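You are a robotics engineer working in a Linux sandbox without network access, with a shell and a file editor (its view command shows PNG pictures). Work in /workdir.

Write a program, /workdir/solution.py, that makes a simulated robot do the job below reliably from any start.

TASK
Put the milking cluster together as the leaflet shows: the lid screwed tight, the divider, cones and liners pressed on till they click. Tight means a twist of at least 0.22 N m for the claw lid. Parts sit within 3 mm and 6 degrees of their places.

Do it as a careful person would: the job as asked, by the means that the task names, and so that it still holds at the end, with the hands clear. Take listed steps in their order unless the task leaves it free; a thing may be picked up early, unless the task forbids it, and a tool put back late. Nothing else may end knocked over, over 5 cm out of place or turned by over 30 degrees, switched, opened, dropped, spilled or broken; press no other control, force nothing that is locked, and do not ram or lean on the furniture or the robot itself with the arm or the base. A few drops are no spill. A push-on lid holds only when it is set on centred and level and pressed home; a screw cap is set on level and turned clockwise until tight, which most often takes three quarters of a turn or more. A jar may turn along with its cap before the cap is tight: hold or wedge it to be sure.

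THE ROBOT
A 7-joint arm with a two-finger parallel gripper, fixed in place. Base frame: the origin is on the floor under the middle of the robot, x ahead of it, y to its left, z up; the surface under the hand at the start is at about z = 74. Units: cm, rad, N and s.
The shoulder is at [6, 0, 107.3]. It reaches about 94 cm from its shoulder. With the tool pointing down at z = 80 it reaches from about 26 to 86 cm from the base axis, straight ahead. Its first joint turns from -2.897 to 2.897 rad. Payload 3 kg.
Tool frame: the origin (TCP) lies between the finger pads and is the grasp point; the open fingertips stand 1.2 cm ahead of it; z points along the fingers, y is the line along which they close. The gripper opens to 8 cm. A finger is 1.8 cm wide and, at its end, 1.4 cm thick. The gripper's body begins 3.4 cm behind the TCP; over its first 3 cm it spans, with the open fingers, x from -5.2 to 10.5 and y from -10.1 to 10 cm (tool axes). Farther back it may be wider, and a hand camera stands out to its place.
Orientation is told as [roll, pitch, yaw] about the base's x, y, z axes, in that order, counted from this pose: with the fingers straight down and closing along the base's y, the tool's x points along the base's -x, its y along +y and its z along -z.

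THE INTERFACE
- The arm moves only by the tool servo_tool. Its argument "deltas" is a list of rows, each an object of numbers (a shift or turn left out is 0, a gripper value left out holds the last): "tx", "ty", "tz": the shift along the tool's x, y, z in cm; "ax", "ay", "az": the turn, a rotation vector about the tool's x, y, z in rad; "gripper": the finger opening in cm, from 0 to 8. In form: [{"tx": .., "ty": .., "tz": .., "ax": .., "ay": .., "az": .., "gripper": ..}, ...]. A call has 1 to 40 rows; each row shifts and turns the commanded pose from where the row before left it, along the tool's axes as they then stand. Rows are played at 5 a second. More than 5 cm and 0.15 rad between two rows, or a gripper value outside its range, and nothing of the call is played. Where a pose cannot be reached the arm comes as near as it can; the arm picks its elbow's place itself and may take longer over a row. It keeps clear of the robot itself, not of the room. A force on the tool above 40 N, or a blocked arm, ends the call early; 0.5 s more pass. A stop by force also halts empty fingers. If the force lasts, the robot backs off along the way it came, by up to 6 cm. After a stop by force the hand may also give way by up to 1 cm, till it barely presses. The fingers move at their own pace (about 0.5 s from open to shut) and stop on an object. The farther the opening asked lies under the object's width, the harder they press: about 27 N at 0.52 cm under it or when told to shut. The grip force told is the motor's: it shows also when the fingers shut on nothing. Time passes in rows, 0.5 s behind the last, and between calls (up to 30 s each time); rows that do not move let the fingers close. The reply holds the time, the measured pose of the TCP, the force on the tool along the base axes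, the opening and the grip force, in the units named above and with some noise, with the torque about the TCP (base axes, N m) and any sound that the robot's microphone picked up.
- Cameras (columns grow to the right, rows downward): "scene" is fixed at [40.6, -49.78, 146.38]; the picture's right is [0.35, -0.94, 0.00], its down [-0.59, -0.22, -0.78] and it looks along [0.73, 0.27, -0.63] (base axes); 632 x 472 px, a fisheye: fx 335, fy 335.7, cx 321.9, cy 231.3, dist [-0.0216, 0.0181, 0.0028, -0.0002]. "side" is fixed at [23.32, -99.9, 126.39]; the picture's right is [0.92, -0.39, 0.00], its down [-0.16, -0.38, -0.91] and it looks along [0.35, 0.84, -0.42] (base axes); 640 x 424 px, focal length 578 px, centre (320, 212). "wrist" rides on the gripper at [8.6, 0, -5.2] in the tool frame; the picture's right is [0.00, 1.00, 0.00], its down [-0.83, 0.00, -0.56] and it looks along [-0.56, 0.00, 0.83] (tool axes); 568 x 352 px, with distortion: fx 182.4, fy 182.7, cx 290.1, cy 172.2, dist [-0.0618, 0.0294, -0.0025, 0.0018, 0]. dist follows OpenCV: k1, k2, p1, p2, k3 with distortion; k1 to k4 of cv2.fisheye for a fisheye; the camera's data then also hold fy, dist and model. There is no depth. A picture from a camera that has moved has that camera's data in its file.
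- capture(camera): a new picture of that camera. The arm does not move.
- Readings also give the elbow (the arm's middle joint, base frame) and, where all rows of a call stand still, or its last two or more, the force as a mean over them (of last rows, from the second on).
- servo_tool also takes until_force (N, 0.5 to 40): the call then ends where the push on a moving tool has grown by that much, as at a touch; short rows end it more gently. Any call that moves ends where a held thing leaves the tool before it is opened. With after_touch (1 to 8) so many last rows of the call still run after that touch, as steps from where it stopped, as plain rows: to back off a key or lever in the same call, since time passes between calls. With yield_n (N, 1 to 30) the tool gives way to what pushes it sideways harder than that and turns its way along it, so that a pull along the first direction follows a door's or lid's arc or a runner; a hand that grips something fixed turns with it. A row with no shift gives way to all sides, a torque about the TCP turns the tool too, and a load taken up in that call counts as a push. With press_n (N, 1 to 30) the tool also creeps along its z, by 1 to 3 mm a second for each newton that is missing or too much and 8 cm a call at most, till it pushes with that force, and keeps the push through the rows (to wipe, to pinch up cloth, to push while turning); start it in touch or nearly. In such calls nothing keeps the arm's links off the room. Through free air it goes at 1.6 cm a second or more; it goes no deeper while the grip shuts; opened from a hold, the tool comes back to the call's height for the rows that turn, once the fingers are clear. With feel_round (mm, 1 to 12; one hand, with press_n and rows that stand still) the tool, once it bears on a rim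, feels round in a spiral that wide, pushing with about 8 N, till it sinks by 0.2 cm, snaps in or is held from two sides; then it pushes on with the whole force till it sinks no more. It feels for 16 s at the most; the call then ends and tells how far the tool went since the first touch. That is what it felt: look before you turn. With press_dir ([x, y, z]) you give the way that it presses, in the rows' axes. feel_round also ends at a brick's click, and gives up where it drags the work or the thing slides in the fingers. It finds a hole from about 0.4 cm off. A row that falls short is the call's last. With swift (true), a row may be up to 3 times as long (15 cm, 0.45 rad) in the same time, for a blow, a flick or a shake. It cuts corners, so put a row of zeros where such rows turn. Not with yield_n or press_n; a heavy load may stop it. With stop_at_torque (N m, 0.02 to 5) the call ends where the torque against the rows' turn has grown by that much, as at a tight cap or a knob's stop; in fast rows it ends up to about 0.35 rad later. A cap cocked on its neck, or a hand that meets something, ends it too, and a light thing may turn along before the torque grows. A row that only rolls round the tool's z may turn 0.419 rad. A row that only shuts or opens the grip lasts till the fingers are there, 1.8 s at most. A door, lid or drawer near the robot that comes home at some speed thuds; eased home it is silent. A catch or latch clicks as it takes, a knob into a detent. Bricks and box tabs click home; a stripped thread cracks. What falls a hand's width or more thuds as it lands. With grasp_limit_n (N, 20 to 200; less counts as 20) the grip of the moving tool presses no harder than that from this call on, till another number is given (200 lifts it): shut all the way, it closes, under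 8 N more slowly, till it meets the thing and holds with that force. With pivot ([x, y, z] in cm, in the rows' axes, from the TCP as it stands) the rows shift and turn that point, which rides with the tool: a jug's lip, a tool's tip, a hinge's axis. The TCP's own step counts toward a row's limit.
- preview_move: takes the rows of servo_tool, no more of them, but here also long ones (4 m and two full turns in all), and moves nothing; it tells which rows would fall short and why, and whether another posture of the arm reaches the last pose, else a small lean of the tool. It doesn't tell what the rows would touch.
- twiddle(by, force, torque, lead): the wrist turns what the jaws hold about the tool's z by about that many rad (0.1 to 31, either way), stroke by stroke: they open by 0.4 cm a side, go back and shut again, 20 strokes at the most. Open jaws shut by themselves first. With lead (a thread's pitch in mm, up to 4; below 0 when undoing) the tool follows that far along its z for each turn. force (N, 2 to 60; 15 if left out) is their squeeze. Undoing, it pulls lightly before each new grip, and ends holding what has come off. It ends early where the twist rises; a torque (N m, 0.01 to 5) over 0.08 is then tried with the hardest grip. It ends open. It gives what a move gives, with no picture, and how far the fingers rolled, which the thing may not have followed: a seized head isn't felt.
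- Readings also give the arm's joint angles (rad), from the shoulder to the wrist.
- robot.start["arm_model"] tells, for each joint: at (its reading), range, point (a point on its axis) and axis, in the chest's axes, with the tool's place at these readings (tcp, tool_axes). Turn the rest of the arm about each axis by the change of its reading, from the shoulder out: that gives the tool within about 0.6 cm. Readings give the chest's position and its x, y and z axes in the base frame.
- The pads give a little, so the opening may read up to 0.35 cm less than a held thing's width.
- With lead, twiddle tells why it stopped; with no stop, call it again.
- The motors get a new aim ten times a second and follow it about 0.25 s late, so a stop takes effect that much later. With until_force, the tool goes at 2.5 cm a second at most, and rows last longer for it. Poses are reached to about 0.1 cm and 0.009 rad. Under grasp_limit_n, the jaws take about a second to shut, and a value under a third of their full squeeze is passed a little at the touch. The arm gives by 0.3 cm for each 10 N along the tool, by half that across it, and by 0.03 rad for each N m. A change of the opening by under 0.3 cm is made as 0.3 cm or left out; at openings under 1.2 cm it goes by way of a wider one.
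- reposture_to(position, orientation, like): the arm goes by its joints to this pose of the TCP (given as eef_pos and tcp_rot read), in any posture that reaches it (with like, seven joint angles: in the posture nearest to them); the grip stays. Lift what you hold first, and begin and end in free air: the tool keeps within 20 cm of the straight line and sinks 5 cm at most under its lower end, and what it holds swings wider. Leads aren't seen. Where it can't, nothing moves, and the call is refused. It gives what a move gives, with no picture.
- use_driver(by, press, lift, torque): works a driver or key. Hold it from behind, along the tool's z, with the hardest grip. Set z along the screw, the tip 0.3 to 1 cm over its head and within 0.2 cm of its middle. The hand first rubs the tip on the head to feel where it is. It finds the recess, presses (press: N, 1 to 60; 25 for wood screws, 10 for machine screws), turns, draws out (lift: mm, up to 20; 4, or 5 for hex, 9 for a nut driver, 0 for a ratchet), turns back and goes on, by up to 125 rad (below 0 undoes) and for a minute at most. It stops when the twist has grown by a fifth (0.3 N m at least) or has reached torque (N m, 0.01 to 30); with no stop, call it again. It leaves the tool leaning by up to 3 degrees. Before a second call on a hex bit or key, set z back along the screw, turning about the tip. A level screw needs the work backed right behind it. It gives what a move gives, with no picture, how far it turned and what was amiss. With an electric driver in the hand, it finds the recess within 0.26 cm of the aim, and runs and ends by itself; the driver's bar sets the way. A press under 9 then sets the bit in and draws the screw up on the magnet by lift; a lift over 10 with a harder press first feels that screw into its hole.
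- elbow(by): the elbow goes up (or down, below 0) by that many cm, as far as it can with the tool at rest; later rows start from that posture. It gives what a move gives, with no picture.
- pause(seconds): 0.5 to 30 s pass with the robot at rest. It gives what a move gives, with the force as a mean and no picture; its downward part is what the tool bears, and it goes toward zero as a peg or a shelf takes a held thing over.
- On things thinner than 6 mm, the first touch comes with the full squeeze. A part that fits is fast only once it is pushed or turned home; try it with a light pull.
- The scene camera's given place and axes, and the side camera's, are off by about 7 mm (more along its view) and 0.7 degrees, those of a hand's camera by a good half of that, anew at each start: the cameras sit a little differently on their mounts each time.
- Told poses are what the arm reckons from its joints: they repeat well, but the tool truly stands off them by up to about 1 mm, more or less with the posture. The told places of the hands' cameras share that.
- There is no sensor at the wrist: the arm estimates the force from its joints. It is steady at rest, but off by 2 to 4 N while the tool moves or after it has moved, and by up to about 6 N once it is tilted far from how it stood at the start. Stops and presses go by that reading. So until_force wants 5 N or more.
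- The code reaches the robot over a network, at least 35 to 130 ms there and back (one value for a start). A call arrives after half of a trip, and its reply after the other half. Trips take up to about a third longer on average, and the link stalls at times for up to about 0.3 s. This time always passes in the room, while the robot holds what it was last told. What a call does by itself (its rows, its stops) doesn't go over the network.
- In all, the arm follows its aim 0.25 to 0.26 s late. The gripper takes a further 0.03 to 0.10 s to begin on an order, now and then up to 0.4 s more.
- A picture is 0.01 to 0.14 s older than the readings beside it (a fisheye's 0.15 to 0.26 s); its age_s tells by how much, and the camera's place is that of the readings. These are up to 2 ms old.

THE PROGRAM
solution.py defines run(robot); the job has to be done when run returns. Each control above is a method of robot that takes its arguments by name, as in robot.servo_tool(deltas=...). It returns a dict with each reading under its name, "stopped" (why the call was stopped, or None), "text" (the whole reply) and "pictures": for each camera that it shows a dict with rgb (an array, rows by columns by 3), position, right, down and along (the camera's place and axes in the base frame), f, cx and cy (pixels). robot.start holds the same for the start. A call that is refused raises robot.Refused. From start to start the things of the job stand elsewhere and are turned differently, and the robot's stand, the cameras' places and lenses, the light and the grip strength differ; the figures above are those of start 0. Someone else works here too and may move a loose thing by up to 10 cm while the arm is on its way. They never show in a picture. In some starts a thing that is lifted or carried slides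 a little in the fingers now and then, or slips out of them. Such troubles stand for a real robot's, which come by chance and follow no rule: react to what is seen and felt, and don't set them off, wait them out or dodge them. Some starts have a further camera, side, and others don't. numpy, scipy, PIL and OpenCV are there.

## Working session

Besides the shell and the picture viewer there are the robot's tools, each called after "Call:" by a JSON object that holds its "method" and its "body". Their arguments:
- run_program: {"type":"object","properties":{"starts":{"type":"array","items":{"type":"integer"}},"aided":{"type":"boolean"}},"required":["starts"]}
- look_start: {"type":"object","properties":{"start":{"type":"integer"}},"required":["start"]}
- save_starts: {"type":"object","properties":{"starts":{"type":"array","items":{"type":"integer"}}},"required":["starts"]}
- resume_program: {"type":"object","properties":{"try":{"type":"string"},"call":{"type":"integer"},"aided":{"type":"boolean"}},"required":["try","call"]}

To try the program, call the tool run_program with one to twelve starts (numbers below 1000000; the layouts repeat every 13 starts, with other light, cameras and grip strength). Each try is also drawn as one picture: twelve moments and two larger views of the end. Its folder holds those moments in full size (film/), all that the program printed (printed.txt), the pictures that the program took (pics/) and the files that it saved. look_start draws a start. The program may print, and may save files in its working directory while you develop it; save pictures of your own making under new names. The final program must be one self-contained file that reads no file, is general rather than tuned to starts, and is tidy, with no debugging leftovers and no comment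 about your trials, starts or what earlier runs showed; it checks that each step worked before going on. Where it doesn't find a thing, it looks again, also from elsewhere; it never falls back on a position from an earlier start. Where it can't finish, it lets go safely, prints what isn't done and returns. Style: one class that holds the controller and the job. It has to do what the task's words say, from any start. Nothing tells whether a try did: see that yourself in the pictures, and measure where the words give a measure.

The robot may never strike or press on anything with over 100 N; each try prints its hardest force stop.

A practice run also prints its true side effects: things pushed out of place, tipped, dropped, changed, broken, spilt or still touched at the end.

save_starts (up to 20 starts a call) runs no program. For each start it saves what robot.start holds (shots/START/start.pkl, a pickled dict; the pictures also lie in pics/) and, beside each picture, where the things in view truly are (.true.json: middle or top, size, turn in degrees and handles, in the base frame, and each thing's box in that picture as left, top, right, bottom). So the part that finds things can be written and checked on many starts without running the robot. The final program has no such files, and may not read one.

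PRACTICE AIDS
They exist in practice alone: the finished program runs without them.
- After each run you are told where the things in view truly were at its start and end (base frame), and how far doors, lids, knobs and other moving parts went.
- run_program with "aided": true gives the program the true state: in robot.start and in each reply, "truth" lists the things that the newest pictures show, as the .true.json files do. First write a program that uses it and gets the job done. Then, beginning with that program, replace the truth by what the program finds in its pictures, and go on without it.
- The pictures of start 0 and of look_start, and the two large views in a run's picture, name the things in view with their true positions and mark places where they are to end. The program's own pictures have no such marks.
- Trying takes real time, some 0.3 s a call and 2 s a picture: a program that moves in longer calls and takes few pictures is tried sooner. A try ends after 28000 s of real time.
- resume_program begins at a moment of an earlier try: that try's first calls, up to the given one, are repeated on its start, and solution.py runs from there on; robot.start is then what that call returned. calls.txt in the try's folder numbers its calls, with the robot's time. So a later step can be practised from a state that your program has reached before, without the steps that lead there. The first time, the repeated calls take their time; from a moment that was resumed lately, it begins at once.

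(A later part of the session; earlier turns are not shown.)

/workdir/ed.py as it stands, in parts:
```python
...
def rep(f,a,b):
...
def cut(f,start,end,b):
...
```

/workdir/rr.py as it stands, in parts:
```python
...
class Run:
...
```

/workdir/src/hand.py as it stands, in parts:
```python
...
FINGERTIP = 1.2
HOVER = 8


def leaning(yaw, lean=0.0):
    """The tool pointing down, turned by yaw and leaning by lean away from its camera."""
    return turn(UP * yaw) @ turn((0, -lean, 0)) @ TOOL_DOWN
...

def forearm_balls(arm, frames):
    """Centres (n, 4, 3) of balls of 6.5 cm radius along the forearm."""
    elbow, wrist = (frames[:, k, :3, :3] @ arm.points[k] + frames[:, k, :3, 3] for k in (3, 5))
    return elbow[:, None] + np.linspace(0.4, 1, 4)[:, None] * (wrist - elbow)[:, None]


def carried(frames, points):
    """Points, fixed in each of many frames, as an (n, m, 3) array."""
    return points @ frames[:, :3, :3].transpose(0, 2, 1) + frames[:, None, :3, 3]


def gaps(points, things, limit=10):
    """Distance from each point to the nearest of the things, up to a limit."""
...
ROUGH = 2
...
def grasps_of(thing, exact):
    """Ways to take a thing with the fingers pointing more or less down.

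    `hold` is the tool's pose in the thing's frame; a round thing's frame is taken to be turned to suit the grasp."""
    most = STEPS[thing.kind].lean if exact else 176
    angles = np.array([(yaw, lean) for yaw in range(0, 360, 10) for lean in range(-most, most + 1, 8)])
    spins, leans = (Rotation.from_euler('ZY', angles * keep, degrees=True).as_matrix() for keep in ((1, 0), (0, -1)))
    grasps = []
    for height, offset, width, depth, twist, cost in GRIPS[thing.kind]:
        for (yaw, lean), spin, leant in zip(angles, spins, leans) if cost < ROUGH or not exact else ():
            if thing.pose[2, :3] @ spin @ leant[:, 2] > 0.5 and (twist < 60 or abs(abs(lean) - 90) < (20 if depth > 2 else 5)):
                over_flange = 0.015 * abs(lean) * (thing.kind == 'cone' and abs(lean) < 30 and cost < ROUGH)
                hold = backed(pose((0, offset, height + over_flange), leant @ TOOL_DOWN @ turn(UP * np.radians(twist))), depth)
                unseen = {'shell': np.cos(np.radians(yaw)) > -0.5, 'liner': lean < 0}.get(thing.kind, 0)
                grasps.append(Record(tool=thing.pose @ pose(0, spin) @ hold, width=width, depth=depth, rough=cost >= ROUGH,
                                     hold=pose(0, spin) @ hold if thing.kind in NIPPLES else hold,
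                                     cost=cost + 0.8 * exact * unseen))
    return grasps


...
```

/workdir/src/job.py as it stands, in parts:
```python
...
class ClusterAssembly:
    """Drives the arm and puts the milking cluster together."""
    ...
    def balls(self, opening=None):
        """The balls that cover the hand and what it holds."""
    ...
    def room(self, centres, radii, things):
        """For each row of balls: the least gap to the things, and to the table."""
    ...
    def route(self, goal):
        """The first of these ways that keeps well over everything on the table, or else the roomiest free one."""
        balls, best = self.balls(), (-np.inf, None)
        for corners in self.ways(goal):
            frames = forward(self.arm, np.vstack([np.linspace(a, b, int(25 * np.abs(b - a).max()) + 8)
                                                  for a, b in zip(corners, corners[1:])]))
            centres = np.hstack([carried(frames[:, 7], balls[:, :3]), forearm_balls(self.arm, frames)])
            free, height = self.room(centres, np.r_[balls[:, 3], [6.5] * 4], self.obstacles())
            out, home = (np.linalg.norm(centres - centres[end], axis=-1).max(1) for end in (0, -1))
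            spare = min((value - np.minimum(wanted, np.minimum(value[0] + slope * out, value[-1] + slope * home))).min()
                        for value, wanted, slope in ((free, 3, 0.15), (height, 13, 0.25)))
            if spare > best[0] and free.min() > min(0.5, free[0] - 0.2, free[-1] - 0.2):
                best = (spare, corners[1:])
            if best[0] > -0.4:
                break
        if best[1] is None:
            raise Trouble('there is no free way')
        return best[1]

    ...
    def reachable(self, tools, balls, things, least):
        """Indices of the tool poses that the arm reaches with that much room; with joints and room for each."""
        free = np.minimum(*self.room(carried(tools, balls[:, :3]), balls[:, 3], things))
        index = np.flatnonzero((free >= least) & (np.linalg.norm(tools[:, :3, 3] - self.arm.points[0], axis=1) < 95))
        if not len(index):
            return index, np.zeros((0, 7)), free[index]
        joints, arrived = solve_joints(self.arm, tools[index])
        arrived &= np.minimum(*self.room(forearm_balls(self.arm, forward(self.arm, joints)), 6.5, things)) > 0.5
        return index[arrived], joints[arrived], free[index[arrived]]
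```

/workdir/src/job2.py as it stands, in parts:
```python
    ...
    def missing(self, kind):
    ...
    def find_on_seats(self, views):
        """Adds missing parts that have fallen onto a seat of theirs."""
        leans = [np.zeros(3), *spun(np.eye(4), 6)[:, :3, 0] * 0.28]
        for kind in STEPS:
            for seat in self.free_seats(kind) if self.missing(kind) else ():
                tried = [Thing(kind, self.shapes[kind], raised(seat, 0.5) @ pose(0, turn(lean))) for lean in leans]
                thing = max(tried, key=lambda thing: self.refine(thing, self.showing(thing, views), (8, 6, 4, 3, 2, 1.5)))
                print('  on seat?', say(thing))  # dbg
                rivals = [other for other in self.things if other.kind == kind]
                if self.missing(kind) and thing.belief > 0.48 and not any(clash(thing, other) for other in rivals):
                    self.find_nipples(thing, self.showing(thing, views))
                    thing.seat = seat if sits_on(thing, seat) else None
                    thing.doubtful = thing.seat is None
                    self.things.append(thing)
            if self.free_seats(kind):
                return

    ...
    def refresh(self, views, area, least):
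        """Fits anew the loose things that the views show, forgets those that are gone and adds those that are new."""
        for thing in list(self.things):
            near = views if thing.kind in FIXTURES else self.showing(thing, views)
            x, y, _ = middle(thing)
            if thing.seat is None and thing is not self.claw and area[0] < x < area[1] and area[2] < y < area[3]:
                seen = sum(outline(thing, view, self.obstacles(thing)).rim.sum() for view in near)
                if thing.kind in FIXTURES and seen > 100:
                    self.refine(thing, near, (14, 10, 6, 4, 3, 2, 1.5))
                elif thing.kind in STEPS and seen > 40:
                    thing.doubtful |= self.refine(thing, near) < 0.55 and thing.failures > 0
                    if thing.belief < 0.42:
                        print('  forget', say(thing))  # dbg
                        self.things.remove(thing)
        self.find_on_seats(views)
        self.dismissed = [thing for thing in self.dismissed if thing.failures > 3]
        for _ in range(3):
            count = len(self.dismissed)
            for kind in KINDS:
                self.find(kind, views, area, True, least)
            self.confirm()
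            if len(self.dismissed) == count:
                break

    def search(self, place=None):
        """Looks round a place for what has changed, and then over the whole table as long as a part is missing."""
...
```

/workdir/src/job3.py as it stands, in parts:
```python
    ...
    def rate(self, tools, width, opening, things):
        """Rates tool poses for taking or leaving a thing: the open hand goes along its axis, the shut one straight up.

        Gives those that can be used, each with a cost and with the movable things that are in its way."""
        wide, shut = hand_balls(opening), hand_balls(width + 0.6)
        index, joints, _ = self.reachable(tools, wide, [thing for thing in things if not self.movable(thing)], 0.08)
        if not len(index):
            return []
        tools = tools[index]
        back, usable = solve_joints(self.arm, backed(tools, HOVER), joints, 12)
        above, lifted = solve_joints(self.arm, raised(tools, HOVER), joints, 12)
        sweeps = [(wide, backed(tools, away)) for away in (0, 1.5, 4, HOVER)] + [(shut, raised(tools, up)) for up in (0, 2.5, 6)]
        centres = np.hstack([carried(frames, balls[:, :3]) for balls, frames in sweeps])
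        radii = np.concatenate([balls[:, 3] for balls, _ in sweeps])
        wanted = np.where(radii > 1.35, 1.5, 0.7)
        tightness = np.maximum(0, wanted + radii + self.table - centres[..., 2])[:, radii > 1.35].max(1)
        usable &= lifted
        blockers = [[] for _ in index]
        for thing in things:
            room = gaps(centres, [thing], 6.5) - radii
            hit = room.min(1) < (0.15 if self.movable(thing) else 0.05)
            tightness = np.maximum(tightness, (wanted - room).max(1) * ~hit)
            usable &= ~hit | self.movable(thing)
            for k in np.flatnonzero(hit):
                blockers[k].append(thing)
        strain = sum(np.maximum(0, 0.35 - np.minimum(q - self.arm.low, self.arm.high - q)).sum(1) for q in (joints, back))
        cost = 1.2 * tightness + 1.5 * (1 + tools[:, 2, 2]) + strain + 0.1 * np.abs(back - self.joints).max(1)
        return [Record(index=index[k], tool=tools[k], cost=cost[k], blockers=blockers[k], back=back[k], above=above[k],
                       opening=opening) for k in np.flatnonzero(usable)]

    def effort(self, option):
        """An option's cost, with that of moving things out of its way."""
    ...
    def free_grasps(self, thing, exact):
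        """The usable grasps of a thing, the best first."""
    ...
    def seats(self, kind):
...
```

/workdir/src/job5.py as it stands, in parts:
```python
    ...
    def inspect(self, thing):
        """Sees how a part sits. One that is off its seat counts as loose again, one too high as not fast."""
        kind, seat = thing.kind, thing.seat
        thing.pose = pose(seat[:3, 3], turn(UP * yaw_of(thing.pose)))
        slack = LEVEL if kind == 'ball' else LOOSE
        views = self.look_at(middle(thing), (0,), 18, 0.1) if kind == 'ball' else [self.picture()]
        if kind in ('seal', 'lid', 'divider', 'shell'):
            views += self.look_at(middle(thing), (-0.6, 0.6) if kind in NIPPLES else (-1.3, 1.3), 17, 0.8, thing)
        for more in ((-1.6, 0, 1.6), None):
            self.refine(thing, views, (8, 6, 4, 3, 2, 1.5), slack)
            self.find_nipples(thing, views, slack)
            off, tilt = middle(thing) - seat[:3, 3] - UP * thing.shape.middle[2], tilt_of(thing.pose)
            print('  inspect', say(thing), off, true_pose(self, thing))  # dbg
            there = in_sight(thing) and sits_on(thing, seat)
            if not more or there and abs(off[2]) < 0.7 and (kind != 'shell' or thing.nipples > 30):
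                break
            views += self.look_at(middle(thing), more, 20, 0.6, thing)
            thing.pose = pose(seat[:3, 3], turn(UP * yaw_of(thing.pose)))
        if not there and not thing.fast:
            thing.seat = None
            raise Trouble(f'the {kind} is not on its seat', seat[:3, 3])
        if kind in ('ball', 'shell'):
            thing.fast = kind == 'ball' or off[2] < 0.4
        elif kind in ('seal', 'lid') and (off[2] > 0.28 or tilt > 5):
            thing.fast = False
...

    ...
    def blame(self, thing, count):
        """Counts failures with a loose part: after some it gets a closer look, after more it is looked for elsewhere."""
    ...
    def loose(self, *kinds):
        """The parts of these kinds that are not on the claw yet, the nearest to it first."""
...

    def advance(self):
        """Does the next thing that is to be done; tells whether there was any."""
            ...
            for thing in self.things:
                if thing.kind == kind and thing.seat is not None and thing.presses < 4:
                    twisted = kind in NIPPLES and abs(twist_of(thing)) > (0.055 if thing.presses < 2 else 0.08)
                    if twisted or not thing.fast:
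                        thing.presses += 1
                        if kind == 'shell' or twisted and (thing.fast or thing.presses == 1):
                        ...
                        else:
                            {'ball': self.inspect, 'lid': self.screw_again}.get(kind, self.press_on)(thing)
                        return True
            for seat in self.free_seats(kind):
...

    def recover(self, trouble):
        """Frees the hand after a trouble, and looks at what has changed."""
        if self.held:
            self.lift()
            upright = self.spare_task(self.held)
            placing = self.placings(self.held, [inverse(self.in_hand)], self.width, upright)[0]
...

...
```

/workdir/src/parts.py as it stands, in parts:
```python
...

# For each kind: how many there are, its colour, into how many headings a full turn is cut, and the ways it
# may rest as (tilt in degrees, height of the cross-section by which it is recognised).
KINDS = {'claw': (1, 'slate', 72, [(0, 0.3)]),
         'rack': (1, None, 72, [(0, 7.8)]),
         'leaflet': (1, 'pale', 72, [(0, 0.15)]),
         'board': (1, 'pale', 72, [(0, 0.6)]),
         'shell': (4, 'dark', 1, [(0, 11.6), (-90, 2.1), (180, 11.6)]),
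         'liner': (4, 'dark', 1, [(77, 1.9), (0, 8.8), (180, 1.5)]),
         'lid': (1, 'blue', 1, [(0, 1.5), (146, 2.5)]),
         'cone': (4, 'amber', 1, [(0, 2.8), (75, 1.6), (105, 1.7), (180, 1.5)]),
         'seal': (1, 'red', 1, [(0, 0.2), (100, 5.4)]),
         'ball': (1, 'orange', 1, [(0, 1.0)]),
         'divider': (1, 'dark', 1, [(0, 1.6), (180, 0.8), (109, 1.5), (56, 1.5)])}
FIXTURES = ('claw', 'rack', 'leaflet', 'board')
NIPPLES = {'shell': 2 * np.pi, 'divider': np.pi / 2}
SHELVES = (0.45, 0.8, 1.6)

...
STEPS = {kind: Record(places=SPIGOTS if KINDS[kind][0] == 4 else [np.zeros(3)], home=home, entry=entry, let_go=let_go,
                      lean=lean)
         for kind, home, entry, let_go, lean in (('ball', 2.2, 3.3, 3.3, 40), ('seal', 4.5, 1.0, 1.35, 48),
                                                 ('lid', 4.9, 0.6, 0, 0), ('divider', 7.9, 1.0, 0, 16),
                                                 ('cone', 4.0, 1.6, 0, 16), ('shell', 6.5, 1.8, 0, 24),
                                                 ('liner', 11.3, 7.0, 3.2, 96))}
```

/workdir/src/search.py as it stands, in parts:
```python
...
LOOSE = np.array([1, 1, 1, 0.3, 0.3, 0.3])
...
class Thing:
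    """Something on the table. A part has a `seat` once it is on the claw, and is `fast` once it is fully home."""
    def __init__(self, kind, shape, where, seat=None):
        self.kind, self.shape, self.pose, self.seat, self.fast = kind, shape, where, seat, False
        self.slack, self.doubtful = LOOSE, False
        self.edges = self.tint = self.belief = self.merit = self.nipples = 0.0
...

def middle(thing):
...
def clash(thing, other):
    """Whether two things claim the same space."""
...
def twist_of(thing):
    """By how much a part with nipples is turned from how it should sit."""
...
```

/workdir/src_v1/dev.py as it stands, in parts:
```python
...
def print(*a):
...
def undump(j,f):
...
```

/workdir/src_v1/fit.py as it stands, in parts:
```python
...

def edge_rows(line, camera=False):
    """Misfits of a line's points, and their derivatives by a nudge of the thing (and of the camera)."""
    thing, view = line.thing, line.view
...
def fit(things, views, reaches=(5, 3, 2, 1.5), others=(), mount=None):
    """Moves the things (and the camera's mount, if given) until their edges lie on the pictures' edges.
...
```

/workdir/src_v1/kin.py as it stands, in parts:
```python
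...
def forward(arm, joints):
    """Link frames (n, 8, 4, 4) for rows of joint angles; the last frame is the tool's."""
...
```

```bash
cd /workdir; for f in $(grep -l "slipped out" runs/*/log.txt); do d=$(dirname $f); if ! grep -q DROP $f; then echo "== $d"; grep -n "slipped out" $f | head -3 | while IFS=: read n rest; do echo "$rest" | cut -c1-130; sed -n "$((n-6)),$((n-1))p" $f | grep -E "gripped|lifted" | cut -c1-120;  sed -n "$((n+1)),$((n+12))p" $f | grep -E "found|confirm|plan" | head -1 | cut -c1-130; done; fi; done | head -120
```

```text
== runs/025_start0
 611 c463 p62 TROUBLE the cone slipped out [72.98  3.28 74.  ] p [72.98, 3.28, 95.46] F [-1.0, -0.3, -0.5] g 0.0/19.3 the held thi
 605 c460 p62   gripped p [87.52, 23.87, 78.0] F [-1.8, -0.9, 3.2] g 2.59/27.4  
 608 c461 p62   lifted [0. 0. 8.] p [87.5, 23.84, 85.84] F [-1.2, 0.5, -0.1] g 2.59/27.6  
 631 c479 p65   found cone [83.84 15.88 75.69] t76 y-142 e0.80 c0.52 m0.84
 908 c729 p92 TROUBLE the shell slipped out [ 73.43 -19.92  74.  ] p [73.43, -19.92, 96.45] F [-1.0, 0.0, 0.0] g 0.0/21.6 stopped 
 903 c726 p92   gripped p [73.4, -14.45, 90.8] F [-1.9, 0.5, -0.3] g 4.29/27.2  
 988 c800 p111   found shell [47.99 68.49 78.33] t92 y-14 e0.36 c0.36 m0.53 n0
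3218 c2669 p566 TROUBLE the shell slipped out [73.21 -3.22 74.  ] p [73.21, -3.22, 107.38] F [-2.5, 0.1, 1.3] g 0.0/19.7 the held 
3213 c2666 p566   gripped p [61.38, 20.3, 83.73] F [-2.5, 1.1, 0.9] g 4.21/27.5  
3215 c2667 p566   lifted [0. 0. 8.] p [61.28, 20.31, 91.7] F [-2.6, -0.4, -0.5] g 4.21/26.6  
== runs/026_start29
 814 c620 p79 TROUBLE the shell slipped out [ 54.25 -11.57  74.  ] p [54.25, -11.57, 90.65] F [2.0, -0.3, -0.2] g 0.0/23.2 stopped
 813 c619 p79   gripped p [54.22, -11.55, 84.27] F [0.2, 1.0, -1.7] g 4.27/29.9  
 832 c635 p82   found shell [ 54.17 -11.55  79.9 ] t0 y70 e0.78 c0.78 m1.08 n22
== runs/027_start32
 488 c336 p48 TROUBLE the lid slipped out [63.4  50.93 74.  ] p [63.4, 50.93, 83.38] F [0.7, 0.2, -1.9] g 0.78/0.1 stopped in row 
 486 c335 p48   gripped p [63.41, 50.94, 75.41] F [0.5, -1.1, -1.7] g 5.9/30.9  
 505 c350 p51   found lid [63.67 50.33 76.  ] t0 y0 e0.83 c0.85 m1.28
 539 c378 p55 TROUBLE the lid slipped out [63.62 50.36 74.  ] p [63.62, 50.36, 79.86] F [0.4, 0.0, -1.9] g 0.0/0.0 stopped in row 
 538 c377 p55   gripped p [63.61, 50.31, 75.4] F [0.5, 0.0, -1.5] g 5.88/30.6  
 555 c391 p58   found lid [63.44 49.99 76.  ] t0 y-0 e0.84 c0.84 m1.27
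== runs/027_start34
 189 c131 p26 TROUBLE the liner slipped out [56.9  51.75 74.  ] p [56.9, 51.75, 81.7] F [0.7, -2.4, -1.4] g 0.0/26.0 stopped in ro
 177 c123 p25   gripped p [79.99, 2.24, 79.93] F [-0.3, -0.6, 0.1] g 1.85/32.1  
 179 c124 p25   lifted [0. 0. 8.] p [79.98, 2.24, 87.97] F [-0.5, -0.7, -2.2] g 1.79/30.6  
 209 c146 p29   found liner [59.32 53.49 75.93] t77 y-132 e0.87 c0.98 m1.33
== runs/027_start36
 343 c251 p38 TROUBLE the lid slipped out [67.69 15.61 74.  ] p [67.69, 15.61, 83.84] F [1.5, -0.7, -0.3] g 1.05/0.0 stopped in ro
 341 c250 p38   gripped p [67.77, 15.64, 75.86] F [1.1, 0.8, 0.0] g 5.9/27.6  
 360 c265 p41   found lid [68.32 23.12 76.73] t9 y0 e0.52 c0.80 m1.07
== runs/031_start57
 234 c161 p29 TROUBLE the seal slipped out [74.04 31.13 74.  ] p [74.04, 31.13, 83.43] F [0.8, 1.6, -0.6] g 0.0/24.7 stopped in ro
 232 c160 p29   gripped p [74.11, 31.2, 76.54] F [-0.1, 1.3, -0.3] g 0.37/34.1  
== runs/031_start62
 685 c511 p62 TROUBLE the cone slipped out [70.25 40.61 74.  ] p [70.25, 40.61, 93.51] F [1.1, -0.4, 0.8] g 0.0/27.7 the held thin
 679 c507 p62   gripped p [66.1, 53.98, 78.03] F [0.6, -0.4, 0.0] g 2.62/36.1  
 683 c510 p62   lifted [-1.73 -1.    8.  ] p [64.39, 52.9, 86.05] F [1.2, 0.7, -0.1] g 2.62/35.7  
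 783 c589 p82   found cone [72.83 -3.35 77.1 ] t8 y-12 e0.76 c0.95 m1.02
1832 c1201 p234 TROUBLE the shell slipped out [ 67.18 -24.73  74.  ] p [67.18, -24.73, 89.29] F [0.5, -0.3, -1.2] g 0.0/24.8 stopp
1830 c1200 p234   gripped p [67.23, -24.72, 84.29] F [-1.3, 0.7, 0.9] g 4.3/35.8  
1849 c1216 p237   found shell [ 67.18 -24.61  79.9 ] t0 y-167 e0.80 c0.80 m1.12 n16
```

```bash
cd /workdir; python - <<'E'
import glob,re,numpy as np,collections
D=collections.defaultdict(list)
for f in sorted(glob.glob('runs/02[6-9]*/log.txt')+glob.glob('runs/03*/log.txt')):
    for l in open(f):
        m=re.search(r'inspect (\w+) .*? e([\d.]+) c([\d.]+).*true-est \[(.*?)\]',l)
        if m:
            d=np.linalg.norm(np.array(m[4].split(),float))
            D[m[1],d<1].append((float(m[2]),float(m[3])))
for k in sorted(D):
    a=np.array(D[k]); print(k,len(a),'edges',np.percentile(a[:,0],[0,5,50]).round(2),'tint',np.percentile(a[:,1],[0,5,50,100]).round(2))
E
grep -h "on seat?" runs/0[23]*/log.txt | sed 's/.*on seat? //' | awk '{k=$1; for(i=1;i<=NF;i++){ if($i~/^e0/)e=substr($i,2); if($i~/^c[01]/)c=substr($i,2)}; if (sqrt(e*c)>0.4) print}' | cut -c1-90 | head -40
```

```text
('ball', np.True_) 34 edges [0.32 0.48 0.65] tint [0.46 0.52 0.94 0.94]
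('cone', np.False_) 2 edges [0.28 0.29 0.34] tint [0. 0. 0. 0.]
('cone', np.True_) 97 edges [0.59 0.67 0.77] tint [0.06 0.12 0.76 0.99]
('divider', np.False_) 2 edges [0.35 0.35 0.38] tint [0.22 0.22 0.26 0.29]
('divider', np.True_) 36 edges [0.34 0.43 0.7 ] tint [0.22 0.4  0.66 0.91]
('lid', np.False_) 1 edges [0.43 0.43 0.43] tint [0.73 0.73 0.73 0.73]
('lid', np.True_) 31 edges [0.39 0.42 0.75] tint [0.65 0.65 0.78 0.87]
('liner', np.False_) 1 edges [0.77 0.77 0.77] tint [0.98 0.98 0.98 0.98]
('liner', np.True_) 142 edges [0.52 0.75 0.87] tint [0.49 0.89 0.98 0.99]
('seal', np.False_) 4 edges [0.6  0.6  0.62] tint [0.04 0.04 0.06 0.09]
('seal', np.True_) 63 edges [0.46 0.47 0.62] tint [0.74 0.75 0.79 0.9 ]
('shell', np.True_) 194 edges [0.6  0.7  0.81] tint [0.6  0.7  0.81 0.9 ]
divider [67.03  7.35 82.49] t24 y-176 e0.57 c0.45 m0.00 n0
divider [67.46  6.86 82.61] t33 y171 e0.55 c0.42 m0.00 n0
divider [66.99  6.98 82.97] t7 y180 e0.51 c0.34 m0.00 n0
divider [67.08  2.08 83.13] t1 y165 e0.52 c0.54 m0.00 n0
divider [67.01  2.03 83.16] t3 y166 e0.66 c0.52 m0.00 n0
divider [67.06  2.07 83.01] t3 y167 e0.67 c0.45 m0.00 n0
divider [67.56  2.84 82.21] t8 y175 e0.68 c0.80 m0.00 n0
divider [67.07  2.05 83.05] t1 y165 e0.59 c0.51 m0.00 n0
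divider [67.02  2.08 83.16] t2 y166 e0.65 c0.43 m0.00 n0
divider [67.05  2.04 83.16] t2 y164 e0.68 c0.55 m0.00 n0
divider [67.03  2.04 83.12] t1 y165 e0.62 c0.49 m0.00 n0
divider [67.04  2.06 83.14] t2 y165 e0.61 c0.55 m0.00 n0
divider [67.03  2.07 83.14] t1 y165 e0.67 c0.51 m0.00 n0
divider [67.04  2.11 83.21] t3 y165 e0.55 c0.56 m0.00 n0
divider [67.02  2.04 83.15] t3 y166 e0.66 c0.47 m0.00 n0
divider [67.02  2.06 83.12] t1 y165 e0.62 c0.52 m0.00 n0
divider [67.04  2.05 83.12] t1 y165 e0.64 c0.55 m0.00 n0
divider [67.05  2.1  83.08] t1 y165 e0.64 c0.58 m0.00 n0
divider [67.03  2.05 83.11] t2 y165 e0.64 c0.50 m0.00 n0
divider [67.04  2.05 83.08] t2 y164 e0.60 c0.49 m0.00 n0
divider [67.06  2.09 83.19] t1 y165 e0.57 c0.59 m0.00 n0
divider [67.05  2.04 83.05] t1 y164 e0.62 c0.50 m0.00 n0
divider [67.06  2.05 83.05] t2 y165 e0.62 c0.48 m0.00 n0
divider [67.06  2.08 83.15] t1 y165 e0.55 c0.57 m0.00 n0
divider [67.03  2.08 83.14] t2 y166 e0.58 c0.50 m0.00 n0
divider [67.04  2.06 83.14] t1 y164 e0.62 c0.49 m0.00 n0
divider [67.01  2.04 83.15] t2 y165 e0.68 c0.48 m0.00 n0
divider [67.05  2.06 83.08] t2 y165 e0.62 c0.44 m0.00 n0
divider [67.07  2.09 83.16] t0 y165 e0.53 c0.57 m0.00 n0
divider [67.04  2.07 83.12] t1 y165 e0.63 c0.53 m0.00 n0
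divider [67.05  2.05 83.06] t2 y165 e0.62 c0.49 m0.00 n0
divider [67.05 11.97 83.07] t1 y-173 e0.90 c0.68 m0.00 n0
divider [67.05 11.94 83.09] t3 y-175 e0.91 c0.64 m0.00 n0
divider [67.05 12.   83.13] t4 y-174 e0.86 c0.66 m0.00 n0
divider [67.02 11.95 82.96] t1 y-175 e0.83 c0.63 m0.00 n0
divider [67.05 11.91 83.01] t3 y-176 e0.80 c0.77 m0.00 n0
cone [73.32 13.31 80.15] t4 y180 e0.71 c0.75 m0.00
liner [73.37  0.47 90.3 ] t0 y180 e0.81 c0.98 m0.00
seal [67.56 -8.12 79.28] t7 y180 e0.75 c0.35 m0.00
```

```bash
cd /workdir; python - <<'E'
import glob,re,numpy as np,collections
for f in sorted(glob.glob('runs/02[6-9]*/log.txt')+glob.glob('runs/03*/log.txt')):
    o=[];c=''
    for l in open(f):
        if 'surveyed' in l: c=re.search(r' y(-?\d+)',l)[1]+' '+re.search(r'm[\d.]+ (\[.*?\])',l)[1]
        m=re.search(r'inspect shell \[ *([\d.]+).*? y(-?\d+) .* n(-?\d+).*yaw (-?\d+)',l)
        if m and int(m[3])>=30: o.append(('F' if float(m[1])>67 else 'N')+'%+d'%((int(m[4])-90-int(m[2])+180)%360-180))
    if o: print(f[5:16],c,' '.join(o))
E
```

```text
026_start26 -0 [ 0.23  0.42  0.09 -0.01  0.   -0.  ] F+2 F+1 F+2 F+1 N+1 N+0 N+0 N+1
026_start27 0 [-0.06  0.    0.17  0.   -0.   -0.  ] F+2 F+1 N+0 N+1
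026_start28 0 [-0.15 -0.15 -0.78 -0.01  0.01 -0.01] F+4 F+1 N+0
026_start29 -0 [ 0.53  0.43  0.22 -0.   -0.   -0.01] F+1 F+0 F+2 N+2 N-1 N-1 N+0 N+2 N+1
026_start31 0 [ 0.13 -0.16 -0.49 -0.    0.   -0.  ] F+1 F+1 F+1 N+0 N+2
026_start32 0 [-0.16 -0.1  -0.22  0.   -0.    0.  ] F-1 F+1 N+1 N-1 N+0
027_start28 0 [-0.15 -0.13 -0.77 -0.01  0.01 -0.01] F+4 F+0 F-1 F+0 F+2 F+1 N+0 N+0 N+1 N+1
027_start32 -0 [-0.15 -0.09 -0.21  0.   -0.    0.  ] F+2 F+1 N+0 N+0 N+0
027_start33 -0 [-0.42  0.52 -0.11 -0.    0.    0.  ] F+2 F-1 F+1 F-1 N+0 N+1 N+1 N+0
027_start35 -0 [ 0.31  0.19  0.01 -0.01  0.   -0.01] F+3 F+1 F+0 N+1 N+1
027_start37 0 [-0.37  0.44 -0.12 -0.    0.   -0.  ] F+2 F+2 N+0 N+1 N+2
027_start38 0 [ 0.15  0.17 -0.92  0.    0.01 -0.  ] F+0 F+1 F-1 N+1 N+2
029_start49 -0 [ 0.32 -0.02  0.23 -0.01  0.01  0.  ] F+3 F+1 F+1 N-1 N+1
030_start49 -0 [ 0.32 -0.02  0.23 -0.01  0.01  0.  ] F+2 F+1 F+2 N+2 N-1 N-2 N+1 N-1
031_start52 -0 [-0.36  0.06  0.61 -0.   -0.   -0.01] F+3 F+1 N+0 N+1 N-1 N+2
031_start53 -0 [ 0.8   0.12 -0.58  0.    0.    0.  ] F+2 F+0 F+0 F+0 N+2 N+3 N+2
031_start54 -0 [ 0.14 -0.3   0.1  -0.   -0.   -0.  ] F+3 F+0 F+1 N+0 N-1 N+1 N+0
031_start57 -0 [ 0.34  0.18 -0.32 -0.    0.   -0.  ] F+2 F+1 N+2 N+1 N+2 N+1
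031_start60 -0 [-0.15  0.09  0.19 -0.01 -0.    0.  ] F+3 F+3 F+3 F+1 F+0 N+2 N+1 N+1 N+0 N+0
031_start64 -0 [ 0.17  0.3  -0.65  0.   -0.01 -0.  ] F-1 F+0 N+0 N-1 N+0
```

```bash
cd /workdir; cp -r src src_v2; cat > p12.py <<'E'
from ed import *
cut('hand','def forearm_balls','def carried','''def forearm_balls(arm, frames):
    """Centres of the balls along the forearm and over the motor beside the wrist, for rows of link frames."""
    elbow, wrist = (frames[:, k, None, :3, :3] @ arm.points[k] + frames[:, k, None, :3, 3] for k in (3, 5))
    return elbow + FOREARM_SHARES * (wrist - elbow) + FOREARM_ASIDE * (frames[:, 5, None, :3, :3] @ arm.axes[5])


''')
rep('hand','HOVER = 8\n','''HOVER = 8
FOREARM_SHARES = np.array([0.4, 0.6, 0.8, 1, 0.65, 0.82, 1])[:, None]
FOREARM_ASIDE = np.array([0, 0, 0, 0, 6, 8, 8.5])[:, None]
FOREARM_RADII = np.array([6.5, 6.5, 6.2, 6, 4.5, 4.5, 5.2])
''')
rep('job','np.r_[balls[:, 3], [6.5] * 4]','np.r_[balls[:, 3], FOREARM_RADII]')
rep('job','''        arrived &= np.minimum(*self.room(forearm_balls(self.arm, forward(self.arm, joints)), 6.5, things)) > 0.5
''','''        forearm = forearm_balls(self.arm, forward(self.arm, joints))
        arrived &= np.minimum(*self.room(forearm, FOREARM_RADII, things)) > 0.5
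''')
rep('job3','''        centres = np.hstack([carried(frames, balls[:, :3]) for balls, frames in sweeps])
        radii = np.concatenate([balls[:, 3] for balls, _ in sweeps])
''','''        centres = np.hstack([carried(frames, balls[:, :3]) for balls, frames in sweeps]
                            + [forearm_balls(self.arm, forward(self.arm, each)) for each in (joints, back)])
        radii = np.concatenate([balls[:, 3] for balls, _ in sweeps] + [FOREARM_RADII] * 2)
''')
rep('job3','gaps(centres, [thing], 6.5)','gaps(centres, [thing], 8)')
rep('job2','''                rivals = [other for other in self.things if other.kind == kind]
                if self.missing(kind) and thing.belief > 0.48 and not any(clash(thing, other) for other in rivals):
''','''                rivals = [other for other in self.things + self.dismissed if other.kind == kind]
                if (self.missing(kind) and thing.belief > 0.48 and (kind != 'seal' or thing.tint > 0.55)
                        and not any(clash(thing, other) for other in rivals)):
''')
rep('job2','''                    thing.doubtful = thing.seat is None
''','''                    thing.doubtful, thing.failures = (True, 0) if thing.seat is None else (False, 3)
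''')
rep('job2','''        self.find_on_seats(views)
        self.dismissed = [thing for thing in self.dismissed if thing.failures > 3]
''','''        self.dismissed = [thing for thing in self.dismissed if thing.failures > 3]
        self.find_on_seats(views)
''')
rep('job5','''        if not there and not thing.fast:
            thing.seat = None
''','''        thing.checked = True
        if not there and not (thing.fast and kind in FELT_HOME):
            thing.seat, thing.fast = None, False
            self.blame(thing, 1)
''')
rep('parts',"SHELVES = ","FELT_HOME = ('lid', 'divider', 'cone', 'liner')\nSHELVES = ")
rep('search',"self.slack, self.doubtful = LOOSE, False","self.slack, self.doubtful, self.checked = LOOSE, False, False")
rep('job5','''                if thing.kind == kind and thing.seat is not None and thing.presses < 4:
                    twisted = kind in NIPPLES and abs(twist_of(thing)) > (0.055 if thing.presses < 2 else 0.08)
''','''                if thing.kind == kind and thing.seat is not None and not self.covered(thing):
                    if not thing.checked:
                        self.inspect(thing)
                    twisted = kind in NIPPLES and abs(twist_of(thing)) > (0.036 if thing.presses < 2 else 0.06)
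''')
rep('job5','''                    if twisted or not thing.fast:
''','''                    if (twisted or not thing.fast) and thing.presses < 5:
''')
rep('job5','''                            {'ball': self.inspect, 'lid': self.screw_again}.get(kind, self.press_on)(thing)
''','''                            (self.screw_again if kind == 'lid' else self.press_on)(thing)
''')
rep('job5','''    def advance(self):''','''    def covered(self, thing):
        """Whether a later part has been put on this one."""
        later = list(STEPS)[list(STEPS).index(thing.kind) + 1:]
        return any(other.kind in later and other.seat is not None and np.allclose(other.seat[:2, 3], thing.seat[:2, 3], atol=1)
                   for other in self.things)

    def advance(self):''')
rep('job5','''        """Frees the hand after a trouble, and looks at what has changed."""
''','''        """Frees the hand after a trouble, and looks at what has changed."""
        for thing in self.things:
            thing.checked &= thing.kind != 'shell'
''')
E
python p12.py; cat ed.py; grep -n "checked" src/*.py | cut -c1-170
```

```text
import sys
def rep(f,a,b):
    f='/workdir/src/'+f+'.py'; s=open(f).read()
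    assert s.count(a)==1,(f,s.count(a),a[:60]); open(f,'w').write(s.replace(a,b))
def cut(f,start,end,b):
    f='/workdir/src/'+f+'.py'; s=open(f).read()
    assert s.count(start)==1,(f,s.count(start),start[:60]); i=s.index(start); k=s.index(end,i) if end else len(s); open(f,'w').write(s[:i]+b+s[k:])
src/job5.py:57:        thing.checked = True
src/job5.py:251:                    if not thing.checked:
src/job5.py:271:            thing.checked &= thing.kind != 'shell'
src/search.py:98:        self.slack, self.doubtful, self.checked = LOOSE, False, False
```

```bash
cd /workdir; cat > e.py <<'E'
exec(open('rr.py').read())
import time
order=list(STEPS)
for name in sys.argv[1:]:
    R=Run(name); j=undump(R.j,R.states[1][1]); j.waiting=[]; j.dismissed=[]; print('==',name,int(name.split('start')[1])%13); t0=time.time()
    present=j.things
    for thing in j.loose(*order):
        before = order[:order.index(thing.kind)]
        j.things = [other for other in present if other.kind not in before]
        j.things += [Thing(kind, j.shapes[kind], seat, seat) for kind in before+['liner']*(thing.kind=='liner') for seat in j.seats(kind)]
        later=j.free_grasps(thing,False); j.things=present
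        if not later or j.effort(later[0])>2.5:
            now=j.free_grasps(thing,False)
            f=lambda L: '%.1f/%.1f %s'%(L[0].cost,j.effort(L[0]),[t.kind for t in L[0].blockers]) if L else None
            print('  ',thing.kind,middle(thing).round(0),'d%.0f'%np.linalg.norm(middle(thing)-middle(j.claw)),'later',f(later),'now',f(now),'mincost %.1f'%min([g.cost for g in now],default=99))
    print('  time %.0f'%(time.time()-t0))
E
(python e.py 031_start52 031_start53 031_start54 027_start35 031_start57 031_start60 027_start37 > v/a.txt 2>&1 &  python e.py 031_start62 031_start64 027_start32 027_start33 026_start29 025_start4 > v/b.txt 2>&1; wait); cat v/a.txt v/b.txt | cut -c1-170
```

```text
== 031_start52 0
   liner [ 88. -33.  76.] d33 later 7.2/14.2 ['rack'] now 5.2/12.2 ['rack'] mincost 4.1
  time 27
== 031_start53 1
   lid [92. 21. 76.] d39 later 3.0/7.0 ['cone'] now 3.0/7.0 ['cone'] mincost 3.0
   liner [ 72. -55.  76.] d48 later 3.2/3.2 [] now 3.6/3.6 [] mincost 1.5
  time 28
== 031_start54 2
   liner [ 82. -35.  76.] d40 later 0.9/7.9 ['rack'] now 1.1/8.1 ['rack'] mincost 0.9
  time 27
== 027_start35 9
  time 27
== 031_start57 5
   liner [ 84. -46.  76.] d41 later 4.4/11.4 ['rack'] now 4.6/11.6 ['rack'] mincost 4.3
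  time 29
== 031_start60 8
   liner [77.  1. 76.] d15 later 1.0/8.0 ['rack'] now 3.2/3.2 [] mincost 0.1
   liner [ 88. -25.  76.] d43 later 0.2/7.2 ['rack'] now 0.2/7.2 ['rack'] mincost 0.2
  time 30
== 027_start37 11
   liner [ 76. -17.  76.] d13 later 3.6/10.6 ['rack'] now 3.1/3.1 [] mincost 0.7
  time 28
== 031_start62 10
  time 26
== 031_start64 12
   liner [ 86. -35.  76.] d42 later 2.7/9.7 ['rack'] now 4.1/11.1 ['rack'] mincost 2.7
   liner [ 82. -49.  76.] d53 later 1.2/8.2 ['rack'] now 4.9/11.9 ['rack'] mincost 1.2
  time 29
== 027_start32 6
   liner [77. -1. 76.] d13 later None now 1.6/1.6 [] mincost 0.9
   liner [ 86. -36.  76.] d47 later 2.1/9.1 ['rack'] now 3.1/10.1 ['rack'] mincost 3.1
  time 29
== 027_start33 7
   liner [ 85. -38.  76.] d44 later 3.0/10.0 ['rack'] now 3.0/10.0 ['rack'] mincost 3.0
  time 29
== 026_start29 3
  time 27
== 025_start4 4
   liner [ 85. -36.  76.] d47 later 2.6/9.6 ['rack'] now 2.7/9.7 ['rack'] mincost 2.6
  time 29
```

```bash
cd /workdir; cat > p13.py <<'E'
from ed import *
import re,glob
rep('fit','def edge_rows(line, camera=False):','def edge_rows(line):')
rep('fit','by a nudge of the thing (and of the camera).','by a nudge of the thing and by one of the camera.')
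rep('hand',', rough=cost >= ROUGH,',',')
cut('parts',"# For each kind: how many","FIXTURES =",'''# For each kind: how many there are, its colour, into how many headings a full turn is cut, and the ways it
# may rest as (tilt in degrees, height of the cross-section by which it is recognised).
KINDS = {kind: Record(count=count, colour=colour, headings=headings, rests=rests)
         for kind, count, colour, headings, rests in (
             ('claw', 1, 'slate', 72, [(0, 0.3)]),
             ('rack', 1, None, 72, [(0, 7.8)]),
             ('leaflet', 1, 'pale', 72, [(0, 0.15)]),
             ('board', 1, 'pale', 72, [(0, 0.6)]),
             ('shell', 4, 'dark', 1, [(0, 11.6), (-90, 2.1), (180, 11.6)]),
             ('liner', 4, 'dark', 1, [(77, 1.9), (0, 8.8), (180, 1.5)]),
             ('lid', 1, 'blue', 1, [(0, 1.5), (146, 2.5)]),
             ('cone', 4, 'amber', 1, [(0, 2.8), (75, 1.6), (105, 1.7), (180, 1.5)]),
             ('seal', 1, 'red', 1, [(0, 0.2), (100, 5.4)]),
             ('ball', 1, 'orange', 1, [(0, 1.0)]),
             ('divider', 1, 'dark', 1, [(0, 1.6), (180, 0.8), (109, 1.5), (56, 1.5)]))}
''')
for f in glob.glob('src/*.py')+['t5.py','t7.py','t8.py','off.py']:
    s=open(f).read()
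    n=re.sub(r'KINDS\[([\w.]+)\]\[(\d)\]',lambda m:'KINDS[%s].%s'%(m[1],['count','colour','headings','rests'][int(m[2])]),s)
    if n!=s: open(f,'w').write(n)
E
python p13.py; cat > src/head.py <<'E'
"""Puts a milking cluster together: ball, seal, lid, divider, cones, shells and liners, in the leaflet's order.

Models of the parts and fixtures are fitted to the edges in pictures of the wrist camera. Grasps and ways are planned
against these models, whatever stands in the way is set aside first, and each step is checked by sight, by its click
or by its torque. After any trouble the robot looks again and plans anew. Lengths are in cm, angles in rad.
"""
E
cat > src/tail.py <<'E'


def run(robot):
    ClusterAssembly(robot).run()
E
cat > final.sh <<'E'
#!/bin/sh
cd /workdir; cat src/head.py src/kin.py src/shapes.py src/fit.py src/parts.py src/search.py src/hand.py src/job*.py src/tail.py | grep -v '# dbg$' > ${1:-solution.py}
E
chmod +x final.sh; ./final.sh v/final.py; python -m pyflakes v/final.py 2>&1 | head; wc v/final.py; awk 'length>120{print NR": "length}' v/final.py | wc -l;  awk 'length>120{print NR": "$0}' v/final.py
```

```text
python3.13: No module named pyflakes
 1736 11426 94542 v/final.py
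37
296:     line.clear = np.clip((top - 0.3) / 0.9, 0, 1) * (merit[each, best] > 0) * (sample(line.view.free, line.found) > 0.99)
363: LINER = [(0, 0), (0.85, 0), (1.27, 1), (1.41, 5.8), (1.8, 6.1), (1.8, 7), (2.7, 7), (2.7, 9.3), (2.33, 9.7), (1.05, 9.7),
398:         [block((-4.9, -13.9, 0), (4.9, 13.9, 0.8)), turned([(0.6, 0.8), (1, 0.8), (1, 1.1), (0.6, 1.1)], pose((0, 1.43, 0)))]
434: STEPS = {kind: Record(places=SPIGOTS if KINDS[kind].count == 4 else [np.zeros(3)], home=home, entry=entry, let_go=let_go,
454:     return np.median(np.vstack([sample(view.rgb, at)[sample(view.free, at) > 0.99] for view, at in zip(views, pixels)]), 0)
564:         distance(a.shape, apply(inverse(a.pose) @ b.pose, np.vstack([b.shape.points[::3], b.shape.middle]))).min() < -0.8
571:     points, rim = np.vstack([line.points for line in lines]), np.concatenate([line.rim & ~line.nipple for line in lines])
594:     return np.linalg.norm((middle(thing) - seat[:3, 3])[:2]) < 0.7 and tilt_of(thing.pose) < (25 if thing.kind == 'seal' else 12)
680:          'cone': [(3.5, 0, 2.74, 0.42, 0, 0), (3.6, 0, 2.74, 0.7, 0, 0.5), (2.35, 0, 3.6, 0.3, 0, 2), (2.15, 0, 4.3, 0.6, 90, 4)],
681:          'shell': [(10.3, 0, 4.28, 0, 0, 0), (10.6, 0, 4.28, 0.6, 0, 0.5), (6.8, 0, 4.28, 0, 0, 2), (1.4, 0, 3.72, 0, 0, 3)],
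682:          'liner': [(8.3, 0, 5.4, 0, 0, 0), (8.3, 0, 5.4, 0.7, 0, 0.4), (8.3, 0, 5.2, 1.9, 0, 4.5), (4.4, 0, 2.8, 0.6, 0, 2)]
697:             if thing.pose[2, :3] @ spin @ leant[:, 2] > 0.5 and (twist < 60 or abs(abs(lean) - 90) < (20 if depth > 2 else 5)):
699:                 hold = backed(pose((0, offset, height + over_flange), leant @ TOOL_DOWN @ turn(UP * np.radians(twist))), depth)
891:         """Pictures of a point from the robot's side turned by each of some angles, or from as near to that as can be."""
912:         """The nearest pose in which the thing rests in one of its ways, on the table or on a level face of a fixture."""
913:         tilt = np.radians(min((abs(tilt) for tilt, _ in KINDS[thing.kind].rests), key=lambda tilt: abs(tilt - tilt_of(thing.pose))))
922:                    if ((gaps(foot + UP * (height - 0.2), fixtures) < 0.05) & (gaps(foot + UP * (height + 0.2), fixtures) > 0.1)).any()]
989:         tried = [thing for group in groups if views and self.missing(kind) for thing in self.candidates(kind, group, views, area)]
1001:                 thing = max(tried, key=lambda thing: self.refine(thing, self.showing(thing, views), (8, 6, 4, 3, 2, 1.5)))
1013:         """Takes a closer look at the doubtful parts, trying every way they may lie; dismisses those that are not there."""
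1022:                     self.refine_from(thing, views, foot @ spun(np.eye(4), 24 if tilt % 180 else 1) @ resting(thing.shape, tilt, 0))
1068:                 views = self.sweep(offset) + self.look_at(middle(self.claw), 4 * offset + np.array([-1.2, 0, 1.2]), 30, 0.4)
1088:         views += self.look_at(middle(self.claw), (-1.3, 0, 1.3), 30, 0.75) + self.look_at(middle(self.claw), (0,), 30, 0.2)
1096:         self.extent = np.array([points[:, 0].min() + 3, points[:, 0].max() - 3, points[:, 1].min() + 5, points[:, 1].max() - 5])
1114:         sweeps = [(wide, backed(tools, away)) for away in (0, 1.5, 4, HOVER)] + [(shut, raised(tools, up)) for up in (0, 2.5, 6)]
1129:         strain = sum(np.maximum(0, 0.35 - np.minimum(q - self.arm.low, self.arm.high - q)).sum(1) for q in (joints, back))
1147:                 fits = np.flatnonzero(np.min([self.room(carried(backed(tools, away), each[:, :3]), each[:, 3], [thing])[0]
1163:             under = [other for other in others if other.seat is None and other.kind in STEPS and gaps(path, [other]).min() < 0.3]
1186:             for grasp, placing in zip(batch, self.placings(thing, [grasp.hold for grasp in batch], batch[0].width, task)):
1226:         """The poses in which a part may be put down on a spare spot: upright, or a liner with its mouth to the robot."""
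1301:         """Raises what is held; it is first drawn aside where something stands over it, or inwards at the end of the reach."""
1324:         seen.slack = np.array([1, 0.02, 1, 0.02, 1e-5 if seen.kind == 'ball' else 0.3, 0.3 if seen.kind == 'divider' else 0.02])
1504:         tool = self.reach_down(spun(raised(thing.seat, height + depth), 24) @ pose(0, TOOL_DOWN), width, width + 2, thing)
1531:                         choices.append(Record(start=start, end=end, goal=goal, blockers=swept + start.blockers + end.blockers,
1588:         """Counts failures with a loose part: after some it gets a closer look, after more it is looked for elsewhere."""
1625:                 self.things += [Thing(kind, self.shapes[kind], seat, seat) for kind in before for seat in self.seats(kind)]
1636:         return any(other.kind in later and other.seat is not None and np.allclose(other.seat[:2, 3], thing.seat[:2, 3], atol=1)
```

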